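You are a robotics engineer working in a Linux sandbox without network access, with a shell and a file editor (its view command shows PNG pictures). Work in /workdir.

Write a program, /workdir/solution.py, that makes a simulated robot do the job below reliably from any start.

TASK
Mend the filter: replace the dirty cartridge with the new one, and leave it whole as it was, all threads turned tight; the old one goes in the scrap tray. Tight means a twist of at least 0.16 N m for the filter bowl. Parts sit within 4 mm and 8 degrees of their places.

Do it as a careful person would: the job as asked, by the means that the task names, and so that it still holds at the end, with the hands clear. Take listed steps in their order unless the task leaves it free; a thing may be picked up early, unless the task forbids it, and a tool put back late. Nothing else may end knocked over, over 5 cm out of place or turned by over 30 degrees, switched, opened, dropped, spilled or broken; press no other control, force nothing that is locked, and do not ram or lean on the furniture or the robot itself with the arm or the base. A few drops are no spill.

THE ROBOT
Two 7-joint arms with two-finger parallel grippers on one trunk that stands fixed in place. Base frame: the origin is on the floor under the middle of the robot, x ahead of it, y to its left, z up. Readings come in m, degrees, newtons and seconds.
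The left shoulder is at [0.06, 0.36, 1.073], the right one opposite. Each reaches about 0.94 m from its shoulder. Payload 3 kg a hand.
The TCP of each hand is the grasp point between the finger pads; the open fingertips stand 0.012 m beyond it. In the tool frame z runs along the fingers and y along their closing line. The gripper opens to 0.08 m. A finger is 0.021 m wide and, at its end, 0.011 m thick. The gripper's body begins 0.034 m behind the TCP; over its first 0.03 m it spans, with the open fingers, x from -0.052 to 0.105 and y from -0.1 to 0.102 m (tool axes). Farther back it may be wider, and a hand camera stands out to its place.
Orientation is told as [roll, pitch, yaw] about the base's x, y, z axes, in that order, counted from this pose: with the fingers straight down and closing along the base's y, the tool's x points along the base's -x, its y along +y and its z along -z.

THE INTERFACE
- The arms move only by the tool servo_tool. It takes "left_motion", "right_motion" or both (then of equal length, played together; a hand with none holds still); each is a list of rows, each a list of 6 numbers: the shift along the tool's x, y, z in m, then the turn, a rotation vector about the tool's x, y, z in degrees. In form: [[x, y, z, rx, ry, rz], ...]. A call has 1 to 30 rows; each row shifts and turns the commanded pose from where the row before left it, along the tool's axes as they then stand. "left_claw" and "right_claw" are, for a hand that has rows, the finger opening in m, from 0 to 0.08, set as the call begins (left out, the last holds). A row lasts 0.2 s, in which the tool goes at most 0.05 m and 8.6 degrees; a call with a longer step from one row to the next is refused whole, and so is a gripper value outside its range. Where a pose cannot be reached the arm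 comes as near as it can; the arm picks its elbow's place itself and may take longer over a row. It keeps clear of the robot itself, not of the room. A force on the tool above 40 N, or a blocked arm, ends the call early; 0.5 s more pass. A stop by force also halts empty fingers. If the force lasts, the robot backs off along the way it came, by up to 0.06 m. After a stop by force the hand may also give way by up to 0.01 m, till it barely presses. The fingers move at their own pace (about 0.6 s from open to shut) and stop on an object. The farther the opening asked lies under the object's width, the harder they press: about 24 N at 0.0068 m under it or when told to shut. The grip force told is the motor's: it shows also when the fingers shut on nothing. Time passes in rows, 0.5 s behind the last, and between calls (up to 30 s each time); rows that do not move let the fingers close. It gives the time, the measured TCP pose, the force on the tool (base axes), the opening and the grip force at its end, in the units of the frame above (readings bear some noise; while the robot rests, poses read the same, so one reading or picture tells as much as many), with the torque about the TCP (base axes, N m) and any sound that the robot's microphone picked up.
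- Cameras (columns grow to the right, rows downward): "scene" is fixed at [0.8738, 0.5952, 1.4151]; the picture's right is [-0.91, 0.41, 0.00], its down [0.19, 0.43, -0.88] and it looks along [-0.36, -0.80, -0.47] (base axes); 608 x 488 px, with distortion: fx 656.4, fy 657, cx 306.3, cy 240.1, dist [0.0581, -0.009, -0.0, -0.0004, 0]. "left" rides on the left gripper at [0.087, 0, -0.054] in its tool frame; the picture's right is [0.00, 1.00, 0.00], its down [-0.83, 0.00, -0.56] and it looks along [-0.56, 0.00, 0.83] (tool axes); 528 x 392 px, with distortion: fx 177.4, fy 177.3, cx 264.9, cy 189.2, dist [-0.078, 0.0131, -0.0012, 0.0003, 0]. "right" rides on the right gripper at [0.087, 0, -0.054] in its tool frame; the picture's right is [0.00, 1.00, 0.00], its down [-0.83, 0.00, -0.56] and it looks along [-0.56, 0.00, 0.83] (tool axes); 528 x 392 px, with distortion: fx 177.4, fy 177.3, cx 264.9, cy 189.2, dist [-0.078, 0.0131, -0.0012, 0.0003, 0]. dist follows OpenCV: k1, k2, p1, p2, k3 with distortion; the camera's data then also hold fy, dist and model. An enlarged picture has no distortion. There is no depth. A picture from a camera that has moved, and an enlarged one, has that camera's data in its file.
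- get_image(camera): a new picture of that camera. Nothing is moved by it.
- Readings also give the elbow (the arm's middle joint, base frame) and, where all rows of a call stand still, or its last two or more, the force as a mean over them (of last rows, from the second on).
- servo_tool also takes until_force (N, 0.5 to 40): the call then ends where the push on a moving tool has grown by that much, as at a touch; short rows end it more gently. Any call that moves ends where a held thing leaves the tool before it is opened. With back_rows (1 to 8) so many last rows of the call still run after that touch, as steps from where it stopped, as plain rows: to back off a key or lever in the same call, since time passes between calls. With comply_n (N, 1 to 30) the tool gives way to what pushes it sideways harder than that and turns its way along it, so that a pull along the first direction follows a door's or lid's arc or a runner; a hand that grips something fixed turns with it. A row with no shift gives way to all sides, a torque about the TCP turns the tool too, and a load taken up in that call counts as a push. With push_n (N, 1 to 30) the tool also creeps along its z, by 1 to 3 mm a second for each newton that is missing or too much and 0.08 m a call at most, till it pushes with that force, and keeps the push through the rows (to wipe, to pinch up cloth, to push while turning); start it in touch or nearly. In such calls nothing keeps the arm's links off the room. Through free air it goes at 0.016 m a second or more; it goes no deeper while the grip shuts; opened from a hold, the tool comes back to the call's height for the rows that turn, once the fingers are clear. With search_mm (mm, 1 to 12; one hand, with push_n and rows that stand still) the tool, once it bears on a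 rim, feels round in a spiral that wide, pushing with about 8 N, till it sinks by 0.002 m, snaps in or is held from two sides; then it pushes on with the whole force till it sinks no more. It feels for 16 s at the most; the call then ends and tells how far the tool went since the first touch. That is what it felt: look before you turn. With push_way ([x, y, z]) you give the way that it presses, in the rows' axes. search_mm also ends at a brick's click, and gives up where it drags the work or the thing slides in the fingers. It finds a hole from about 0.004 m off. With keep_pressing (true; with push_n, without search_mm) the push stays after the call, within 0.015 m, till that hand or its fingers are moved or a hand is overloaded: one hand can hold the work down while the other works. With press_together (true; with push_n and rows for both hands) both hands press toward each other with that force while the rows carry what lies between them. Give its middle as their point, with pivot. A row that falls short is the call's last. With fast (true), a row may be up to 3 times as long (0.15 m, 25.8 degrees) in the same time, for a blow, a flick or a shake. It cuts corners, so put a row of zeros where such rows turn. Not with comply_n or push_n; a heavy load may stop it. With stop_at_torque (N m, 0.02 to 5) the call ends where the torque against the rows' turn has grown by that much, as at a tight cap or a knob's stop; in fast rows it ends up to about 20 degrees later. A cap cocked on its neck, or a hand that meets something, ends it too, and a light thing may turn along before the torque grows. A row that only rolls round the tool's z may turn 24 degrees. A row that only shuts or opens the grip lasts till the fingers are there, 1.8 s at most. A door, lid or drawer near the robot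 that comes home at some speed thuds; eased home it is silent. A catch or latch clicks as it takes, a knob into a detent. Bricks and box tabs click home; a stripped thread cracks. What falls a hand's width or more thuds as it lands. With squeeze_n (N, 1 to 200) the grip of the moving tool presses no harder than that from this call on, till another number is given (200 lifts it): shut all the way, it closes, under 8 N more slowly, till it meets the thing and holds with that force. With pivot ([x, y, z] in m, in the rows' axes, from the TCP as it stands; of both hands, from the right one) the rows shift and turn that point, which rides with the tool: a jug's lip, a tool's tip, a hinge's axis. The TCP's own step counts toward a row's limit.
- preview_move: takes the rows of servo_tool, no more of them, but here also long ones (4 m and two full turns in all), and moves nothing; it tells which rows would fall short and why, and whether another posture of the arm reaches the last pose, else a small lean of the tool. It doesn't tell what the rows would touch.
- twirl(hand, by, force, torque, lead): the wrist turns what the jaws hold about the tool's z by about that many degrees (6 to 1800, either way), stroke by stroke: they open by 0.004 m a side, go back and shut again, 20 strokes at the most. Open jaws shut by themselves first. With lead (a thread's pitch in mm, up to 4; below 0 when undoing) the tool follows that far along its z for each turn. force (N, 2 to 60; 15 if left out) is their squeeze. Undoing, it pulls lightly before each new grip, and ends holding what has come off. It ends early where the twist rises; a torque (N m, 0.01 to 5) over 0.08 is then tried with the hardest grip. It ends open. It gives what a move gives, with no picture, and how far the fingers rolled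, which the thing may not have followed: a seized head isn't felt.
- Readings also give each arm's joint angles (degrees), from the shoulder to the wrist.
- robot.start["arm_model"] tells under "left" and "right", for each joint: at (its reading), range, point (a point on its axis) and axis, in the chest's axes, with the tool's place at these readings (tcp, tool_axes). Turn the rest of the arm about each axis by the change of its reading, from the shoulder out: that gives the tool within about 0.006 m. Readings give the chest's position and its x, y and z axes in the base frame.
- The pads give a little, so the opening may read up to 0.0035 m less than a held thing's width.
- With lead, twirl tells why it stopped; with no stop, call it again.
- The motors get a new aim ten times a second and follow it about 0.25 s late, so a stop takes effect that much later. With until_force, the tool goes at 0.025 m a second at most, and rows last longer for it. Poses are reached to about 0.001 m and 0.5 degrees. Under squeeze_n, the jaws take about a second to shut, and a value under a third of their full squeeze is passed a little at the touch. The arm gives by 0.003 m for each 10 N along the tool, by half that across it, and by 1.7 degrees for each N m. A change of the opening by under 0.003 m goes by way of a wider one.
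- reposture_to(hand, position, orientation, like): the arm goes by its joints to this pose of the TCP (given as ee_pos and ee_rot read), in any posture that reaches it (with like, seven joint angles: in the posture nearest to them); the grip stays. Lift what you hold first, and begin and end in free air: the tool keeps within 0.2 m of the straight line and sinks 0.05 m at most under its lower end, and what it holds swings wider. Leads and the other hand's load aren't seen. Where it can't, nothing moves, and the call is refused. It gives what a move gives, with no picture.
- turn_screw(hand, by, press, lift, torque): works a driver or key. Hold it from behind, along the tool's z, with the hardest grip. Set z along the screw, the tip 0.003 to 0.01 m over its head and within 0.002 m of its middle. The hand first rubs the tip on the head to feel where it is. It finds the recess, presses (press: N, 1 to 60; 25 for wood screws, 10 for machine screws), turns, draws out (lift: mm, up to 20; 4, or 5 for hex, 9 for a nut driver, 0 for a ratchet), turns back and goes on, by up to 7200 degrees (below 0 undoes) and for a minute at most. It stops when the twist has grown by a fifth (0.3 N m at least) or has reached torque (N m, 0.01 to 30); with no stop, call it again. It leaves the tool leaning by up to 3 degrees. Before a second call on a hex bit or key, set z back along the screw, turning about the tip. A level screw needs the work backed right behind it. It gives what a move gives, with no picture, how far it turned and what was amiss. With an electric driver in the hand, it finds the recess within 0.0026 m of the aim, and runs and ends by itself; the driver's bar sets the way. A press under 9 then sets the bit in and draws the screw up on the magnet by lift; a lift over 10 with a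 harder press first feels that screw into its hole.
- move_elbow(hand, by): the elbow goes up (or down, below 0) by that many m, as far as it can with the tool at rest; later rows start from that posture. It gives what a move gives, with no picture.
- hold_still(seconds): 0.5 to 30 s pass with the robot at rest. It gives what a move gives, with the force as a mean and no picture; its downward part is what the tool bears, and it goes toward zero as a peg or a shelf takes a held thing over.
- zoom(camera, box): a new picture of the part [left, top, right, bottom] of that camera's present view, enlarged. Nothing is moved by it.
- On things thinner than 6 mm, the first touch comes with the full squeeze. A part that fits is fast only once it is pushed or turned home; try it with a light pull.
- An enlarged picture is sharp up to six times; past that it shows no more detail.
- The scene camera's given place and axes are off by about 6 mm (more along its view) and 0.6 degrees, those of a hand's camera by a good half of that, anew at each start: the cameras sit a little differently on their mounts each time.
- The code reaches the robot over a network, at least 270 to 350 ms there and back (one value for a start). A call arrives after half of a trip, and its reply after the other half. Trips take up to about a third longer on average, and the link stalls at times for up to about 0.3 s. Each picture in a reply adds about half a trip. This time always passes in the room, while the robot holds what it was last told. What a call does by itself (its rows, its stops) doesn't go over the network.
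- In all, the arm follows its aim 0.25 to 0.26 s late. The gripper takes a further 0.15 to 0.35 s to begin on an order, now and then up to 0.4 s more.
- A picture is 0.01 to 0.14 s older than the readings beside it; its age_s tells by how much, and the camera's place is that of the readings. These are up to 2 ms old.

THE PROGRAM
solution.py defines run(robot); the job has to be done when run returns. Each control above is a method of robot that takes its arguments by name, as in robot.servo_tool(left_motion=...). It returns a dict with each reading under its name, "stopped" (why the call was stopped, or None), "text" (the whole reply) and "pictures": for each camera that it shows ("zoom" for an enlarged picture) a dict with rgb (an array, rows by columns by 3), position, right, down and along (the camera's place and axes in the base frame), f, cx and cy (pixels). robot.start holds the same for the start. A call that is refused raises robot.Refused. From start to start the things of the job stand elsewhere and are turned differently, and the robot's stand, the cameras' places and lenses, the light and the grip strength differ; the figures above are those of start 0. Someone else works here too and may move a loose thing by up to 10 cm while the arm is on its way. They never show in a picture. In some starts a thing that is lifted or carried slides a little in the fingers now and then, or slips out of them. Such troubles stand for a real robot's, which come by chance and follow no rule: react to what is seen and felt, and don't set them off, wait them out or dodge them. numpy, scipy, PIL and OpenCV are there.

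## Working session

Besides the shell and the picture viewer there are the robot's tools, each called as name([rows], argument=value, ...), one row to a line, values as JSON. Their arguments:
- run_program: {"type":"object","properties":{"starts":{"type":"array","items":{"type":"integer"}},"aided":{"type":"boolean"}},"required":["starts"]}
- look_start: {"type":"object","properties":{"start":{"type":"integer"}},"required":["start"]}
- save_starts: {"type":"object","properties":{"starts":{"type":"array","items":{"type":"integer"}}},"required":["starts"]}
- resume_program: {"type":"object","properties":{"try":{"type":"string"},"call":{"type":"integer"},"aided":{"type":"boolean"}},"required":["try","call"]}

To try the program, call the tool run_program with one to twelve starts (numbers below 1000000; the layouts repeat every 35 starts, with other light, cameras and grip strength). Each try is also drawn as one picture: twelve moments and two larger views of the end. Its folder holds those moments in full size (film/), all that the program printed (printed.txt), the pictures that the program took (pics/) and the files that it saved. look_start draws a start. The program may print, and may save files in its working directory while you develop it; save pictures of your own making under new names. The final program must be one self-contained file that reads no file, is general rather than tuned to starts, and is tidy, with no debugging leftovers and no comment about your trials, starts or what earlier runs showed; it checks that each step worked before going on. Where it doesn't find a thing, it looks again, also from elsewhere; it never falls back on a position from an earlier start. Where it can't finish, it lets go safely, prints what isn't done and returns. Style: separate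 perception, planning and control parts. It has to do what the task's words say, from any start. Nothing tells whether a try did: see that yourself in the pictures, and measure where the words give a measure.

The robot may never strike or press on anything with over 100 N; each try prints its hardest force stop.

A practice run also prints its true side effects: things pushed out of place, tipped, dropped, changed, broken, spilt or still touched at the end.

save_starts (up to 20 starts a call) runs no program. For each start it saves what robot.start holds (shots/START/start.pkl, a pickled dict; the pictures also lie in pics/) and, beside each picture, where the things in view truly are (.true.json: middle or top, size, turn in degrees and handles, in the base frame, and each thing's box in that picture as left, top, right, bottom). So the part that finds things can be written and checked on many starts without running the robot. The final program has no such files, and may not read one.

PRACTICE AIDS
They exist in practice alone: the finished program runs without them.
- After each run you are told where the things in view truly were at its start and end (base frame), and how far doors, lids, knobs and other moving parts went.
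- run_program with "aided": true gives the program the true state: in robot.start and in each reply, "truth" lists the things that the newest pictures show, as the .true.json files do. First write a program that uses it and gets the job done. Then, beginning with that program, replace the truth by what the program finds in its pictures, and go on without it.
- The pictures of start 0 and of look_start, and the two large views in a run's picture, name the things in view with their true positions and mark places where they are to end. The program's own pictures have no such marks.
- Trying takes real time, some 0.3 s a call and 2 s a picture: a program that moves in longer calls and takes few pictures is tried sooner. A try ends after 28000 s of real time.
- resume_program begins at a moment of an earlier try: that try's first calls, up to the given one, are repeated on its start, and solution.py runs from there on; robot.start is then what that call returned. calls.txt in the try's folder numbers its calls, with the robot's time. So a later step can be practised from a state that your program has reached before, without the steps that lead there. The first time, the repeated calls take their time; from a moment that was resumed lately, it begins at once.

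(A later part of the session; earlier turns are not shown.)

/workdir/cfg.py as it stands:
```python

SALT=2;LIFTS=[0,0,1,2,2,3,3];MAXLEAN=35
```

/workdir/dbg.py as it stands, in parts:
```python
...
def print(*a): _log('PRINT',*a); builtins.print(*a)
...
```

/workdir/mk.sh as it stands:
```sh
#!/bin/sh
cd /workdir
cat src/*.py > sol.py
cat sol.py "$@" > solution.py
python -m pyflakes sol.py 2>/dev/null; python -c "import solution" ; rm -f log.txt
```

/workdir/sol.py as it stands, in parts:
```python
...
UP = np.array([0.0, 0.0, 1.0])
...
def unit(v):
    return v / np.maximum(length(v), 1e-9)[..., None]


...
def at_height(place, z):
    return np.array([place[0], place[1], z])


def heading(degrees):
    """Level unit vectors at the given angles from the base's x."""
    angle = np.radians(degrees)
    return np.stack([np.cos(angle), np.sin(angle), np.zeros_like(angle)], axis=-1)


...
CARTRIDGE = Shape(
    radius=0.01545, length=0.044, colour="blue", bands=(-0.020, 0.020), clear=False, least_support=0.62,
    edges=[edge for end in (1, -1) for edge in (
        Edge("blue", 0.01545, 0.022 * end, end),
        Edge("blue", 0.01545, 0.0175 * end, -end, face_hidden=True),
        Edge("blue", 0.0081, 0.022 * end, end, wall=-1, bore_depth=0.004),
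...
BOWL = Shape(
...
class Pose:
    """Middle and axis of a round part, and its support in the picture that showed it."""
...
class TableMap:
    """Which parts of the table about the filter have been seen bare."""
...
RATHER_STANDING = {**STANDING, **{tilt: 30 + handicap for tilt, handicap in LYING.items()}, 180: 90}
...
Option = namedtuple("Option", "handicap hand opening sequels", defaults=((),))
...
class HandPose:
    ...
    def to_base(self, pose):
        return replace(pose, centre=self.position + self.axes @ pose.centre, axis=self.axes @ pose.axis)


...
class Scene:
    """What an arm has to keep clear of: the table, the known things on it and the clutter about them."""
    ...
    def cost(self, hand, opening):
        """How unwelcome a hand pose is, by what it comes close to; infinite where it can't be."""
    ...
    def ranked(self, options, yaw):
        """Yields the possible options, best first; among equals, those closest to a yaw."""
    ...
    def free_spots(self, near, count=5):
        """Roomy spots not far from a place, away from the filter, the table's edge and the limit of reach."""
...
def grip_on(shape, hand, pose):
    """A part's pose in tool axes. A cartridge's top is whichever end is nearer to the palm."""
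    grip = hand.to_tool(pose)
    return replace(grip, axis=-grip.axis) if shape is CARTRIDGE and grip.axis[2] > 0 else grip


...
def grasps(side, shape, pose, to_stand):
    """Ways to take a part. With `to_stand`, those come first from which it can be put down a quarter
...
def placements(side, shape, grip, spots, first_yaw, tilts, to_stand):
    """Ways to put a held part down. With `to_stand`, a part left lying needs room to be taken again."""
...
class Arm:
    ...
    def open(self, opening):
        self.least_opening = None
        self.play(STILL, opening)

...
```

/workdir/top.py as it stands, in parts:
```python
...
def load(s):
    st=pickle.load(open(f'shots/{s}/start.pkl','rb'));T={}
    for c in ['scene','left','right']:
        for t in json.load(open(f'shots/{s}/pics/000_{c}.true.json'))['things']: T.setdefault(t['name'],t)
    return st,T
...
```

```bash
cd /workdir && cat src/b_see.py
```

```text
# ======================================================================================
# Perception
# ======================================================================================

# An edge of a round part at which `colour` ends. A rim lies at one height along the axis, between
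# a flat face (1 or -1: the way it looks along the axis) and a wall (1: outer wall, -1: bore).
# An edge with face 0 is the side line of a wall and runs over several heights. Where the face and
# the wall both show, a rim is a crease, at which only the "shade" changes, either way.
Edge = namedtuple("Edge", "colour radius height face wall bore_depth face_hidden", defaults=(1, 0.0, False))

# A round part. `bands` are the heights of its rings of `colour`. Its support is how much of its outline
# a picture bears out, as a share of the `distinct` part of it; from `least_support` on, it counts as seen.
Shape = namedtuple("Shape", "radius length colour bands edges clear least_support distinct", defaults=(1.0,))

CARTRIDGE = Shape(
    radius=0.01545, length=0.044, colour="blue", bands=(-0.020, 0.020), clear=False, least_support=0.62,
    edges=[edge for end in (1, -1) for edge in (
        Edge("blue", 0.01545, 0.022 * end, end),
        Edge("blue", 0.01545, 0.0175 * end, -end, face_hidden=True),
        Edge("blue", 0.0081, 0.022 * end, end, wall=-1, bore_depth=0.004),
        Edge("shade", 0.01545, 0.022 * end, end),
        Edge("shade", 0.0081, 0.022 * end, end, wall=-1))])
BOWL = Shape(
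    radius=0.026, length=0.060, colour="black", bands=(-0.024,), clear=True, least_support=0.55,
    edges=[Edge("black", 0.026, -0.030, -1),
           Edge("black", 0.026, -0.0174, 1),
           Edge("black", 0.0221, -0.030, -1, wall=-1, bore_depth=0.0126),
           Edge("black", 0.0221, -0.0174, 1, wall=-1, bore_depth=0.0126),
           Edge("black", 0.026, np.linspace(-0.028, -0.020, 4), 0),
           Edge("tint", 0.0242, 0.027, 1),
           Edge("tint", 0.0245, np.linspace(-0.010, 0.024, 8), 0)])
FILLED_BOWL = BOWL._replace(least_support=0.57, distinct=0.85, edges=[edge for edge in BOWL.edges if edge.wall > 0])
CLOSED_FILTER = BOWL._replace(clear=False, least_support=0.62,
                              edges=FILLED_BOWL.edges + [edge for edge in CARTRIDGE.edges if edge.colour == "blue"])

SEAT_HEIGHT = 0.060    # middle of the seated cartridge, and of the tight bowl, over the table
PEG_HEIGHT = 0.054     # top of the peg that the cartridge slips over
TRAY_HEIGHT = 0.022
TRAY_FLOOR = 0.004
TRAY_RED = 0.55        # log of red over green
FAIR_SUPPORT = 0.70    # needed to believe in a part where none was expected
PLAIN_SUPPORT = 0.76   # a part that is borne out this well needs no further look
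EDGE_CONTRAST = {"blue": 0.35, "black": 0.45, "tint": 0.08, "shade": 0.25}
EDGE_WEIGHT = {"blue": 1.0, "black": 1.0, "tint": 0.3, "shade": 0.7}

Tray = namedtuple("Tray", "centre axes half whole")


@dataclass(frozen=True)
class Pose:
    """Middle and axis of a round part, and its support in the picture that showed it."""
    centre: np.ndarray
    axis: np.ndarray
    support: float = 0.0

    @property
    def tilt(self):
        return length(swing(self.axis, UP))

    def extent(self, shape):
        """Half the size of the part along the base's axes."""
        return shape.length / 2 * abs(self.axis) + shape.radius * np.sqrt(np.maximum(1 - self.axis ** 2, 0))


def best_of(*poses):
    return max(filter(None, poses), key=lambda pose: pose.support, default=None)


def is_plain(pose):
    return bool(pose) and pose.support >= PLAIN_SUPPORT


def mirrored(shape, pose):
    """The pose with the first band in the same place and the rest of the part on its other side."""
    return Pose(pose.centre + 2 * shape.bands[0] * pose.axis, -pose.axis)


class Lens:
    """Where points appear in a camera's picture."""

    def __init__(self, picture, eye, axes):
        self.eye, self.axes = eye, axes
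        self.focal = np.array([picture["f"], picture.get("fy", picture["f"])])
        self.middle = np.array([picture["cx"], picture["cy"]])
        self.dist = np.asarray(picture.get("dist", np.zeros(5)), float)
        self.size = np.array(picture["rgb"].shape[1::-1])

    def pixels(self, points):
        local = (points - self.eye) @ self.axes.T
        depth = np.maximum(local[..., 2], 1e-4)
        x, y = local[..., 0] / depth, local[..., 1] / depth
        k1, k2, p1, p2, k3 = self.dist
        r2 = np.minimum(x * x + y * y, 4.0)
        gain = 1 + r2 * (k1 + r2 * (k2 + r2 * k3))
        bent = np.stack([x * gain + 2 * p1 * x * y + p2 * (r2 + 2 * x * x),
                         y * gain + 2 * p2 * x * y + p1 * (r2 + 2 * y * y)], axis=-1)
        return bent * self.focal + self.middle

    def pixel_size(self, point):
        return length(point - self.eye) / self.focal[0]


def picture_axes(picture):
    return np.array([picture[key] for key in ("right", "down", "along")], float)


class View(Lens):
    """A picture. Its colours are log ratios, so the steps between them don't depend on the light."""

    def __init__(self, picture, eye):
        super().__init__(picture, eye, picture_axes(picture))
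        smooth = cv2.GaussianBlur(np.asarray(picture["rgb"], np.float32), (0, 0), 0.7)
        self.layers = cv2.split(smooth)
        red, green, blue = cv2.split(np.log(smooth + 12))
        most, least = np.maximum.reduce([red, green, blue]), np.minimum.reduce([red, green, blue])
        self.colours = {"blue": blue - (red + green) / 2, "red": red - (green + blue) / 2, "tint": green - red,
                        "dark": -(red + green + blue) / 3, "black": -most - 0.7 * (most - least)}

    def sample(self, image, points):
        """The values of an image where the points appear; NaN outside it."""
        pixels = self.pixels(points)
        return ndimage.map_coordinates(image, [pixels[..., 1], pixels[..., 0]], order=1, cval=np.nan)

    def step(self, image, points, normals, gap):
        return self.sample(image, points - gap * normals) - self.sample(image, points + gap * normals)

    def colour_drop(self, colour, points, normals, gap):
        """How much a colour falls across edge points; 1 is a plain edge."""
        if colour == "shade":
            drop = np.hypot(*(self.step(self.colours[name], points, normals, gap) for name in ("blue", "dark")))
        else:
            drop = self.step(self.colours[colour], points, normals, gap)
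        return drop / EDGE_CONTRAST[colour]


def outline(shape, eye, centres, axes, spokes):
    """For each edge of a shape in many poses: colour, points, outward normals and which points show."""
    centre, axis = centres[:, None], axes[:, None]
    toward = eye - centre - dot(eye - centre, axis)[..., None] * axis
    front = unit(toward)
    flank = np.cross(axis, front)
    for edge in shape.edges:
        if edge.face:
            angle, height = (np.arange(spokes)[None] + 0.5) * 2 * np.pi / spokes, edge.height
        else:
            grazing = np.arccos(edge.radius / np.maximum(length(toward), edge.radius))
            angle, height = grazing * np.repeat([1, -1], len(edge.height)), np.tile(edge.height, 2)[:, None]
        radial = np.cos(angle)[..., None] * front + np.sin(angle)[..., None] * flank
        points = centre + height * axis + edge.radius * radial
        ray = unit(eye - points)
        rise = dot(ray, axis)
        wall_shows, face_shows = edge.wall * dot(ray, radial) > 0, edge.face * rise > 0
        if not edge.face:
            shows = np.ones_like(wall_shows)
        elif edge.colour == "shade":
            shows = wall_shows & face_shows
        elif edge.wall < 0:
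            run = (ray - rise[..., None] * axis) / np.where(abs(rise) < 1e-3, 1e-3, rise)[..., None]
            far_end = edge.radius * radial - edge.face * edge.bore_depth * run
            shows = (length(far_end) < edge.radius - 0.001) & (face_shows | shape.clear)
        else:
            shows = (wall_shows & ~face_shows) if edge.face_hidden else (wall_shows != face_shows)
        normals = unit(np.cross(np.cross(axis, radial) if edge.face else axis, ray))
        normals *= np.sign(dot(normals, edge.wall * radial + edge.face * axis))[..., None]
        yield edge.colour, points, normals, shows


def band_cover(view, shape, centres, axis):
    """How well narrow patches of the shape's colour cover its bands, for many places."""
    span = int(np.clip(0.025 / view.pixel_size(centres.mean(axis=0)), 5, 201)) | 1
    patches = cv2.morphologyEx(view.colours[shape.colour], cv2.MORPH_TOPHAT, np.ones((span, span), np.uint8))
    patches = np.minimum(patches, 1.5 * EDGE_CONTRAST[shape.colour])
    ring = heading(np.arange(0, 360, 45))[:, :2] @ np.linalg.svd(axis[None])[2][1:] * (shape.radius - 0.002)
    return sum(np.nan_to_num(view.sample(patches, centres + height * axis + spoke))
               for height in shape.bands for spoke in ring)


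def best_guesses(view, shape, stances, count, spacing):
    """The distinct poses whose outlines match a picture best. A stance is an axis with many places."""
    centres, axes = [], []
    for axis, places in stances:
        places = places.reshape(-1, 3)
        likely = np.argsort(-band_cover(view, shape, places, axis))[:max(400, len(places) // 50)]
        centres.append(places[likely])
        axes.append(np.tile(axis, (len(likely), 1)))
    centres, axes = np.vstack(centres), np.vstack(axes)
    matched, shown = 0, 0
    for colour, points, normals, shows in outline(shape, view.eye, centres, axes, 16):
        drop = np.nan_to_num(view.colour_drop(colour, points, normals, 0.002))
        matched += np.sum(np.clip(drop, -1, 1) * shows, axis=1)
        shown += np.sum(shows, axis=1)
    score, guesses = matched / shown, []
    while len(guesses) < count and score.max() > 0.25:
        best = score.argmax()
        guesses.append(Pose(centres[best], axes[best], score[best]))
        aside = length(np.cross(centres - centres[best], unit(centres[best] - view.eye)))
        score[(aside < spacing) & (dot(axes, axes[best]) > 0.7)] = 0
    return guesses


def nearest_edges(view, colour, points, normals, window, gap):
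    """How far along its normal each outline point is from a fitting edge, and how plain that edge is."""
    shifts = np.linspace(-window, window, 41)
    normals = normals[:, None]
    probes = points[:, None] + shifts[:, None] * normals
    drop = view.colour_drop(colour, probes, normals, 2 * gap)
    change = np.nan_to_num(sum(view.step(layer, probes, normals, gap) ** 2 for layer in view.layers))
    peaks = np.clip(np.nan_to_num(drop), 0, 1) * (change >= ndimage.maximum_filter1d(change, 9, axis=1))
    best = np.argmax(np.minimum(peaks, 0.6) * (1 - 0.6 * abs(shifts / window)), axis=1)
    strength = peaks[np.arange(len(best)), best]
    return shifts[best], np.where(strength > 0.3, strength, 0)


def fit_pose(view, shape, guess, first_window):
    """Moves a guessed pose until its outline lies on the picture's edges, looking ever less far for them."""
    pixel = view.pixel_size(guess.centre)
    gap, noise = max(0.0003, pixel), max(0.0003, 0.7 * pixel)
    tilt_axes = np.linalg.svd(guess.axis[None])[2][1:]
    prior = np.array([0.03] * 3 + [np.radians(5)] * 2) ** -2.0
    state, pose = np.zeros(5), guess
    for window in np.geomspace(first_window, 2.5 * noise, 6):
        rows, misses, strengths, weights = [], [], [], []
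        for colour, points, normals, shows in outline(shape, view.eye, pose.centre[None], pose.axis[None], 48):
            points, normals = points[shows], normals[shows]
            miss, strength = nearest_edges(view, colour, points, normals, window, gap)
            rows.append(np.hstack([normals, np.cross(points - pose.centre, normals) @ tilt_axes.T]))
            misses.append(miss)
            strengths.append(strength)
            weights.append(np.full(len(miss), EDGE_WEIGHT[colour]))
        rows, misses, strengths, weights = map(np.concatenate, (rows, misses, strengths, weights))
        step = np.zeros(5)
        for scale in np.maximum(window / np.arange(1, 5), noise):
            trust = weights * strengths / (1 + ((misses - rows @ step) / scale) ** 2) ** 2 / (3 * noise) ** 2
            step = np.linalg.solve(rows.T * trust @ rows + np.diag(prior), rows.T * trust @ misses - prior * state)
        state += step
        borne_out = np.average((strengths > 0) & (abs(misses - rows @ step) < 2 * noise), weights=weights)
        pose = Pose(guess.centre + state[:3], turn(np.degrees(state[3:] @ tilt_axes)) @ guess.axis,
                    borne_out / shape.distinct)
    return pose


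def match_near(view, shape, expected, reach):
    """The part's pose within a box about the expected one, or None."""
    column, box = lattice(expected.centre, reach * UP, 0.001), lattice(expected.centre, reach, 0.002)
    first, second = 8 * np.linalg.svd(expected.axis[None])[2][1:]
    tilted = [(turn(tilt) @ expected.axis, box) for tilt in (first, -first, second, -second)]
    fits = [fit_pose(view, shape, guess, window)
            for stances, count, window in (([(expected.axis, column)], 2, 0.0015),
                                           ([(expected.axis, box)], 3, 0.002), (tilted, 3, 0.004))
            for guess in best_guesses(view, shape, stances, count, 0.0015)]
    best = max(fits, key=lambda pose: pose.support - 0.01 * length(swing(pose.axis, expected.axis)), default=None)
    if best is None or best.support < shape.least_support:
        return None
    return replace(best, axis=-best.axis) if shape is CARTRIDGE and best.axis[2] < 0 else best


def resting_stances(shape, foot):
    """Yields sets of ways in which a part may rest near the filter's foot: standing, fallen, propped up."""
    table, on_filter = lattice(foot, (0.32, 0.32, 0), 0.003), lattice(foot + 0.04 * UP, (0.045, 0.045, 0.012), 0.003)
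    propped = [lattice(foot + 0.01 * UP, (0.28, 0.28, 0), 0.004), on_filter[::2, ::2, ::2] + 0.01 * UP]
    most = 90 if shape is CARTRIDGE else 180
    for tilts, step, floors in (((0,), 360, [table, on_filter]), ((90, 180), 15, [table, on_filter]),
                                ((22, 45, 68, 90, 112, 135, 158), 30, propped)):
        axes = [turn(tilt * level) @ UP for tilt in tilts if tilt <= most
                for level in heading(np.arange(0, 1 if tilt == 180 else 180 if tilt == most else 360, step))]
        yield [(axis, floor + Pose(foot, axis).extent(shape)[2] * UP) for axis in axes for floor in floors]


def pleats_are_brown(view, pose):
    """Whether a cartridge is the dirty one; None where its pleats don't show."""
    toward = unit(view.eye - pose.centre)
    end = pose.axis if toward @ pose.axis > 0 else -pose.axis
    if toward @ end > 0.96:
        return None
    front = unit(toward - (toward @ end) * end)
    spokes = heading(np.linspace(-45, 45, 9))[:, None, :2] @ np.array([front, np.cross(end, front)])
    pleats = pose.centre + 0.0145 * spokes + np.linspace(-0.012, 0.008, 6)[:, None] * end
    red, dark = view.colours["red"], view.colours["dark"]
    neutral = np.median(red[dark <= np.percentile(dark, 15)])
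    return bool(np.median(np.nan_to_num(view.sample(red, pleats))) - min(neutral, 0.2) > 0.24)


def find_tray(view, foot):
    """The largest red rectangle on the table, or None."""
    cells = lattice(foot + TRAY_HEIGHT * UP, (0.4, 0.4, 0), 0.002)[:, :, 0]
    red = -view.sample(view.colours["tint"], cells)
    labels, count = ndimage.label(np.nan_to_num(red) > TRAY_RED)
    if not count:
        return None
    blob = labels == np.bincount(labels.ravel())[1:].argmax() + 1
    middle, size, angle = cv2.minAreaRect(np.float32(cells[blob][:, :2] * 1000))
    half = np.array(size) / 2000
    if half.min() < 0.02:
        return None
    cut = np.isnan(red[ndimage.binary_dilation(blob, iterations=2)]).any()
    return Tray(at_height(np.array(middle) / 1000, foot[2] + TRAY_FLOOR), heading(np.array([angle, angle + 90])),
                half, whole=not cut and half.min() > 0.035)


class TableMap:
    """Which parts of the table about the filter have been seen bare."""
    CELL = 0.004

    def __init__(self, foot):
        self.foot = foot
        self.cells = lattice(foot, (0.32, 0.32, 0), self.CELL)[:, :, 0]
        self.seen = np.zeros(self.cells.shape[:2], bool)
        self.bare = self.seen.copy()
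        self.hose_votes = np.zeros(180)

    def add(self, view, rows):
        """Takes in the first so many rows of a picture."""
        blue, red, dark = (view.sample(view.colours[name][:rows], self.cells) for name in ("blue", "red", "dark"))
        seen = np.isfinite(dark)
        near = seen & (apart(self.cells, self.foot) < 0.15)
        if near.any():
            blue, red, dark = (np.nan_to_num(layer - np.median(layer[near])) for layer in (blue, red, dark))
            smooth = np.hypot(*np.gradient(dark)) < 0.08
            self.bare |= seen & smooth & (abs(blue) < 0.08) & (abs(red) < 0.08) & (dark < 0.4)
            self.seen |= seen
        hoses = self.foot + 0.016 * UP + np.multiply.outer((-0.052, -0.046, 0.046, 0.052), heading(np.arange(180)))
        self.hose_votes += np.nan_to_num(view.sample(view.colours["blue"][:rows], hoses)).sum(axis=0)

    def hose_bearing(self):
        """The way in which the filter's two blue hoses stand out from its block."""
        return float(ndimage.uniform_filter1d(self.hose_votes, 9, mode="wrap").argmax())

    def depth_in(self, region):
        return ndimage.distance_transform_edt(np.pad(region, 1))[1:-1, 1:-1] * self.CELL

    def room(self):
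        """For each cell of the bare stretch about the filter, the distance to that stretch's edge."""
        room = self.depth_in(self.bare)
        stretches = ndimage.label(room > 0.012)[0]
        return room * np.isin(stretches, stretches[(apart(self.cells, self.foot) < 0.12) & (stretches > 0)])

    def inland(self):
        """For each cell, the distance to the table's outline as far as that has been seen."""
        table = np.uint8(self.room() > 0)
        if table.any():
            cv2.fillConvexPoly(table, cv2.convexHull(cv2.findNonZero(table)), 1)
        return self.depth_in(table)

    def clutter(self):
        return self.cells[::2, ::2][(self.seen & ~self.bare)[::2, ::2]]


def camera_shift(sightings):
    """The hand camera's error of place (tool axes) and the true place of a thing that it saw from
    several sides, with the worst miss. A sighting is the tool's axes and where the thing appeared."""
    rows = np.vstack([np.hstack([-axes, np.eye(3)]) for axes, _ in sightings] + [0.05 * np.eye(3, 6)])
    seen = np.concatenate([place for _, place in sightings] + [np.zeros(3)])
    answer = np.linalg.lstsq(rows, seen, rcond=None)[0]
    return answer[:3], answer[3:], abs(rows @ answer - seen)[:-3].max()


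class Camera:
    """A camera of the robot; that of a hand rides on its arm."""

    def __init__(self, robot, name, arm=None):
        self.robot, self.name, self.arm = robot, name, arm
        self.shift, self.latest = np.zeros(3), None
        self.picture = robot.get_image(camera=name)["pictures"][name]
        origin, axes = self._carrier()
        self.mount = (self.picture["position"] - origin) @ axes, picture_axes(self.picture) @ axes

    def _carrier(self):
        return (self.arm.position, self.arm.axes) if self.arm else (np.zeros(3), np.eye(3))

    def _view(self, reply, key):
        self.latest = View(reply["pictures"][key], self.lens().eye)
        return self.latest

    def lens(self):
        origin, axes = self._carrier()
        return Lens(self.picture, origin + axes @ (self.mount[0] + self.shift), self.mount[1] @ axes.T)

    def clear_rows(self):
        """How many rows of the picture are clear of the fingers."""
        lens = self.lens()
        if not self.arm:
            return int(lens.size[1])
        return int(lens.pixels(self.arm.position + self.arm.axes @ [0.016, 0, 0.016])[1])

    def whole(self):
        return self._view(self.robot.get_image(camera=self.name), self.name)

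    def zoom(self, low, high):
        return self._view(self.robot.zoom(camera=self.name, box=[int(v) for v in (*low, *high)]), "zoom")

    def sweep(self):
        """Pictures that are sharp enough to search, and together cover what the camera sees."""
        if not self.arm:
            yield self.whole()
            return
        width, rows = self.lens().size[0], self.clear_rows()
        for left in (0.03, 0.40):
            yield self.zoom((left * width, 0), ((left + 0.57) * width, rows))

    def confirm(self, shape, expected, reach):
        """The part's pose in an enlarged picture if it is within reach of the expected one, else None."""
        lens, reach = self.lens(), np.broadcast_to(reach, 3)
        corners = lens.pixels(expected.centre + CORNERS * (expected.extent(shape) + reach))
        low, high = np.maximum(corners.min(axis=0), 0), np.minimum(corners.max(axis=0), lens.size)
        return match_near(self.zoom(low, high), shape, expected, reach) if np.all(high - low > 12) else None

    def guesses(self, shape, stance_sets):
        """Yields rough poses that are worth a closer look, trying the sets of stances in turn."""
        views = list(self.sweep())
        for stances in stance_sets:
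            found = [guess for view in views for guess in best_guesses(view, shape, stances, 4, shape.radius)]
            yield from sorted(found, key=lambda pose: -pose.support)[:5]
```

run_program(starts=[29,31,32,34])

```text
start 29: the program ran to its end; ended at 426 s after 210 calls; force stops 0; side effects: none; picture: runs/022_start29/film.png
truly, at the start (base frame, m): cartridge middle [0.688, -0.151, 0.872], turned 94.0 degrees; filter bowl middle [0.79, -0.065, 0.91], turned -90.0 degrees; dirty cartridge middle [0.79, -0.065, 0.91], turned -90.0 degrees; scrap top [0.646, -0.055, 0.854], turned -85.0 degrees; blue t-shirt middle [0.682, 0.219, 0.876]; scrap tray middle [0.646, -0.055, 0.861], turned -85.0 degrees; cup pallet middle [0.9, 0.395, 0.875], turned -90.0 degrees
truly, at the end (base frame, m): cartridge middle [0.79, -0.066, 0.91], turned 94.0 degrees; filter bowl middle [0.79, -0.065, 0.91], turned 176.0 degrees; dirty cartridge middle [0.645, -0.056, 0.876], turned -30.0 degrees; scrap top [0.646, -0.055, 0.854], turned -85.0 degrees; scrap tray middle [0.646, -0.055, 0.861], turned -85.0 degrees; blue t-shirt middle [0.682, 0.219, 0.876]
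Setback: the new cartridge is no longer where it was.
The filter is mended.

start 31: the program ran to its end; ended at 401 s after 205 calls; force stops 0; side effects: none; picture: runs/022_start31/film.png
truly, at the start (base frame, m): cartridge middle [0.667, -0.034, 0.872], turned 107.0 degrees; filter bowl middle [0.79, -0.115, 0.91], turned -90.0 degrees; dirty cartridge middle [0.79, -0.115, 0.91], turned -90.0 degrees; scrap top [0.653, -0.163, 0.854], turned -90.0 degrees; blue t-shirt middle [0.682, 0.169, 0.876]; scrap tray middle [0.653, -0.163, 0.861], turned -90.0 degrees
truly, at the end (base frame, m): cartridge middle [0.79, -0.114, 0.91], turned 107.0 degrees; filter bowl middle [0.79, -0.115, 0.91], turned -22.0 degrees; dirty cartridge middle [0.651, -0.164, 0.876], turned -93.0 degrees; scrap top [0.653, -0.163, 0.854], turned -90.0 degrees; scrap tray middle [0.653, -0.163, 0.861], turned -90.0 degrees; blue t-shirt middle [0.682, 0.169, 0.876]
The filter is mended.

start 32: the program ran to its end; ended at 415 s after 211 calls; force stops 0; side effects: none; picture: runs/022_start32/film.png
truly, at the start (base frame, m): cartridge middle [0.687, 0.002, 0.872], turned 70.0 degrees; filter bowl middle [0.79, -0.115, 0.91], turned -90.0 degrees; dirty cartridge middle [0.79, -0.115, 0.91], turned -90.0 degrees; scrap top [0.677, -0.177, 0.854], turned -85.0 degrees; blue t-shirt middle [0.682, 0.169, 0.876]; scrap tray middle [0.677, -0.177, 0.861], turned -85.0 degrees; cup pallet middle [0.9, 0.345, 0.875], turned -90.0 degrees
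truly, at the end (base frame, m): cartridge middle [0.79, -0.114, 0.91], turned 101.0 degrees; filter bowl middle [0.79, -0.115, 0.91], turned 94.0 degrees; dirty cartridge middle [0.676, -0.178, 0.876], turned 1.0 degrees; scrap top [0.677, -0.177, 0.854], turned -85.0 degrees; scrap tray middle [0.677, -0.177, 0.861], turned -85.0 degrees; blue t-shirt middle [0.682, 0.169, 0.876]
The filter is mended.

start 34: the program ran to its end; ended at 389 s after 192 calls; force stops 0; side effects: none; picture: runs/022_start34/film.png
truly, at the start (base frame, m): cartridge middle [0.521, 0.083, 0.872], turned 142.0 degrees; filter bowl middle [0.64, -0.065, 0.91], turned -90.0 degrees; dirty cartridge middle [0.64, -0.065, 0.91], turned -90.0 degrees; scrap top [0.496, -0.09, 0.854], turned 178.0 degrees; blue t-shirt middle [0.532, 0.219, 0.876]; cup pallet middle [0.75, 0.395, 0.875], turned -90.0 degrees; scrap tray middle [0.496, -0.09, 0.861], turned 178.0 degrees
truly, at the end (base frame, m): cartridge middle [0.639, -0.065, 0.91], turned 142.0 degrees; filter bowl middle [0.64, -0.065, 0.91], turned -64.0 degrees; dirty cartridge middle [0.495, -0.09, 0.876], turned -119.0 degrees; scrap top [0.496, -0.09, 0.854], turned 178.0 degrees; scrap tray middle [0.496, -0.09, 0.861], turned 178.0 degrees; blue t-shirt middle [0.532, 0.219, 0.876]
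The filter is mended.
```

View /workdir/runs/022_start29/film.png

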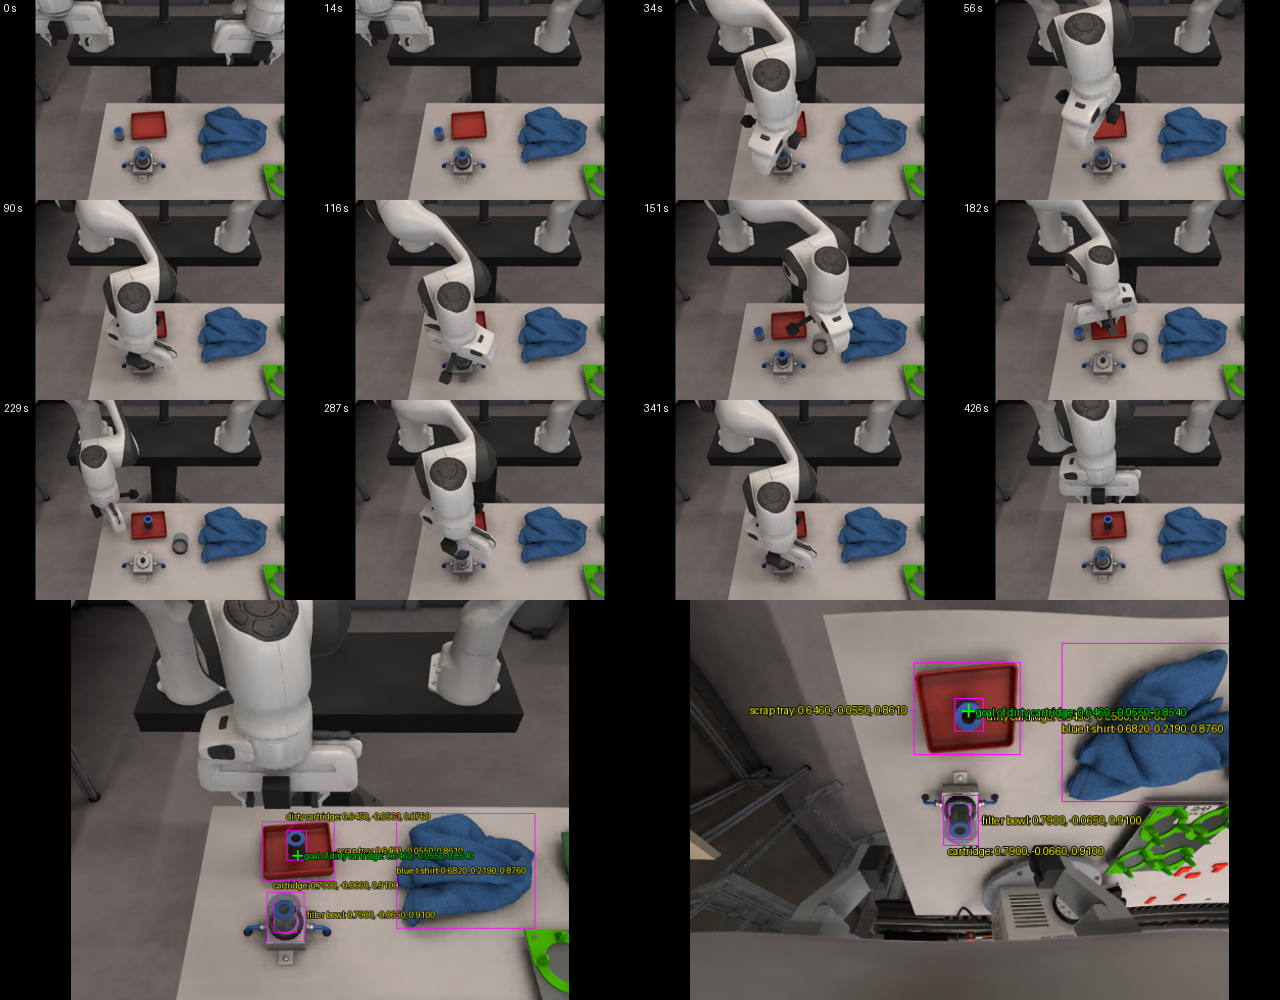

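```bash
cd /workdir && cp solution.py v/good_022.py && cat > t_p19.py <<'EOF'
import pickle,numpy as np,time
from sol import *
from itertools import islice
def table(d):
    t=TableMap.__new__(TableMap);t.__dict__=pickle.load(open('runs/'+d+'/table.pkl','rb'));return t
def show(o):return f'{o.handicap:.1f} {(o.hand.position*1000).round()} yaw {o.hand.yaw:.0f} lean {o.hand.lean[:2].round()} op {o.opening:.3f}'
def best(sc,opts,yaw,n=3):
    t0=time.time();r=list(islice(sc.ranked(opts,yaw),n))
    for o in r:print('   ',show(o),'cost',round(sc.cost(o.hand,o.opening),1),[round(sc.cost(h,o.opening),1) for h in o.sequels])
    print('    t',round(time.time()-t0,1));return r
V=lambda *a:np.array(a)/1000
print('19');t=table('021_start19');sc=Scene('left',t,[(BOWL,Pose(V(636,106,880),UP))],None,[])
p=Pose(V(742,129,865),heading(np.array(1.)));o=best(sc,grasps('left',CARTRIDGE,p,True),-178)[0]
sp=sc.free_spots(o.hand.position);print([(s.place[:2].round(2),round(s.handicap,1)) for s in sp])
g=grip_on(CARTRIDGE,o.hand,p)
o2=best(sc,placements('left',CARTRIDGE,g,sp,o.hand.yaw,RATHER_STANDING,True),o.hand.yaw)[0]
p=o2.hand.to_base(g);print(p,p.tilt)
for h in o2.sequels: print('seq',show(Option(0,h,0)),sc.cost(h,0.049))
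p=Pose(at_height(p.centre,0.85+0.01545),unit(p.axis*[1,1,0]))
opts=grasps('left',CARTRIDGE,p,True)
best(sc,opts,o2.hand.yaw)
print('righting only');best(sc,[o for o in opts if o.handicap<19],o2.hand.yaw,6)
EOF
python t_p19.py
```

```text
19
    20.0 [737. 129. 865.] yaw -179 lean [0. 0.] op 0.049 cost 0.5 []
    22.4 [737. 129. 869.] yaw -179 lean [0. 0.] op 0.049 cost 0.5 []
    22.8 [730. 129. 865.] yaw -179 lean [0. 0.] op 0.049 cost 0.5 []
    t 0.3
[(array([0.74, 0.12]), np.float64(0.3)), (array([0.77, 0.09]), np.float64(4.8)), (array([0.7 , 0.13]), np.float64(6.3)), (array([0.73, 0.16]), np.float64(8.1)), (array([0.71, 0.09]), np.float64(9.5))]
    32.3 [735. 117. 871.] yaw -134 lean [-8.  8.] op 0.049 cost 3.1 [inf, np.float64(76.8), inf, np.float64(1.5)]
    34.3 [735. 118. 875.] yaw -134 lean [-16.  15.] op 0.049 cost 1.9 [inf, np.float64(76.8), inf, np.float64(1.5)]
    34.3 [736. 117. 875.] yaw -119 lean [-19.  11.] op 0.049 cost 1.8 [inf, np.float64(81.3), inf, np.float64(1.5)]
    t 1.6
Pose(centre=array([0.73827516, 0.12086308, 0.86967267]), axis=array([-0.68189554, -0.7061235 ,  0.190809  ]), support=0.0) 78.99999992135781
seq 0.0 [733. 115. 871.] yaw 46 lean [ 22. -22.] op 0.000 inf
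seq 0.0 [733. 115. 871.] yaw -134 lean [ 22. -22.] op 0.000 76.80809247747851
seq 0.0 [744. 127. 871.] yaw -134 lean [-22.  22.] op 0.000 inf
seq 0.0 [744. 127. 871.] yaw 46 lean [-22.  22.] op 0.000 1.46
    5.2 [748. 131. 869.] yaw 46 lean [-23.  22.] op 0.049 cost 1.8 []
    2.4 [744. 126. 868.] yaw 46 lean [-30.  29.] op 0.049 cost 5.1 []
    7.6 [750. 133. 872.] yaw 46 lean [-23.  22.] op 0.049 cost 1.6 []
    t 0.3
righting only
    5.2 [748. 131. 869.] yaw 46 lean [-23.  22.] op 0.049 cost 1.8 []
    2.4 [744. 126. 868.] yaw 46 lean [-30.  29.] op 0.049 cost 5.1 []
    7.6 [750. 133. 872.] yaw 46 lean [-23.  22.] op 0.049 cost 1.6 []
    6.4 [737. 119. 868.] yaw 46 lean [-30.  29.] op 0.049 cost 3.1 []
    8.8 [739. 121. 871.] yaw 46 lean [-30.  29.] op 0.049 cost 3.6 []
    11.6 [734. 116. 871.] yaw 46 lean [-30.  29.] op 0.049 cost 2.3 []
    t 0.3
```

```bash
cd /workdir && ./mk.sh dbg.py cfg.py drop.py && tail -5 solution.py | cut -c1-100
```

```text
        s.arm.move(hand);_log('DROP',s.held.name,_f(hand),u)
        s.arm.least_opening=None;s.arm.play(STILL*4,0.08);s.arm.play(STILL,0.0)
        raise Setback('dropped on purpose')
    return _tv(s,target,opening)
Job.travel=_travel
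```

run_program(starts=[19,25,23], aided=true)

```text
start 19: the program ran to its end; ended at 382 s after 201 calls; force stops 0; side effects: none; picture: runs/023_start19/film.png
truly, at the start (base frame, m): cartridge middle [0.711, 0.089, 0.872], turned -59.0 degrees; filter bowl middle [0.69, -0.015, 0.91], turned -90.0 degrees; dirty cartridge middle [0.69, -0.015, 0.91], turned -90.0 degrees; scrap top [0.542, 0.02, 0.854], turned -19.0 degrees; blue t-shirt middle [0.582, 0.269, 0.876]; scrap tray middle [0.542, 0.02, 0.861], turned -19.0 degrees; cup pallet middle [0.8, 0.445, 0.875], turned -90.0 degrees
truly, at the end (base frame, m): cartridge middle [0.69, -0.015, 0.91], turned -59.0 degrees; filter bowl middle [0.69, -0.015, 0.91], turned -42.0 degrees; dirty cartridge middle [0.541, 0.017, 0.876], turned -90.0 degrees; scrap top [0.542, 0.02, 0.854], turned -19.0 degrees; scrap tray middle [0.542, 0.02, 0.861], turned -19.0 degrees; blue t-shirt middle [0.582, 0.269, 0.876]
Setback: dropped on purpose.
The filter is mended.

start 25: the program ran to its end; ended at 773 s after 347 calls; force stops 0; side effects: none; picture: runs/023_start25/film.png
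truly, at the start (base frame, m): cartridge middle [0.602, 0.145, 0.872], turned 152.0 degrees; filter bowl middle [0.74, -0.015, 0.91], turned -90.0 degrees; dirty cartridge middle [0.74, -0.015, 0.91], turned -90.0 degrees; scrap top [0.641, -0.026, 0.856], turned 87.0 degrees; blue t-shirt middle [0.632, 0.269, 0.876]; scrap tray middle [0.641, -0.026, 0.863], turned 87.0 degrees
truly, at the end (base frame, m): cartridge middle [0.739, -0.015, 0.91], turned -156.0 degrees; filter bowl middle [0.74, -0.015, 0.91], turned -51.0 degrees; dirty cartridge middle [0.641, -0.027, 0.878], turned -94.0 degrees; scrap top [0.641, -0.026, 0.856], turned 87.0 degrees; scrap tray middle [0.64, -0.026, 0.863], turned 87.0 degrees; blue t-shirt middle [0.632, 0.271, 0.875]
Setback: dropped on purpose.
The filter is mended.

start 23: the program ran to its end; ended at 623 s after 256 calls; force stops 0; side effects: none; picture: runs/023_start23/film.png
truly, at the start (base frame, m): cartridge middle [0.647, 0.129, 0.872], turned -32.0 degrees; filter bowl middle [0.69, -0.015, 0.91], turned -90.0 degrees; dirty cartridge middle [0.69, -0.015, 0.91], turned -90.0 degrees; scrap top [0.563, -0.018, 0.854], turned -57.0 degrees; blue t-shirt middle [0.582, 0.269, 0.876]; scrap tray middle [0.563, -0.018, 0.861], turned -57.0 degrees; cup pallet middle [0.8, 0.445, 0.875], turned -90.0 degrees
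truly, at the end (base frame, m): cartridge middle [0.69, -0.015, 0.91], turned -27.0 degrees; filter bowl middle [0.695, 0.308, 0.875], turned -62.0 degrees; dirty cartridge middle [0.559, -0.018, 0.876], turned -135.0 degrees; scrap top [0.563, -0.018, 0.854], turned -57.0 degrees; scrap tray middle [0.563, -0.018, 0.861], turned -57.0 degrees; blue t-shirt middle [0.582, 0.269, 0.876]
Setback: dropped on purpose.
Stopped: the bowl can't be found.
Not done: bowl on and tight.
```

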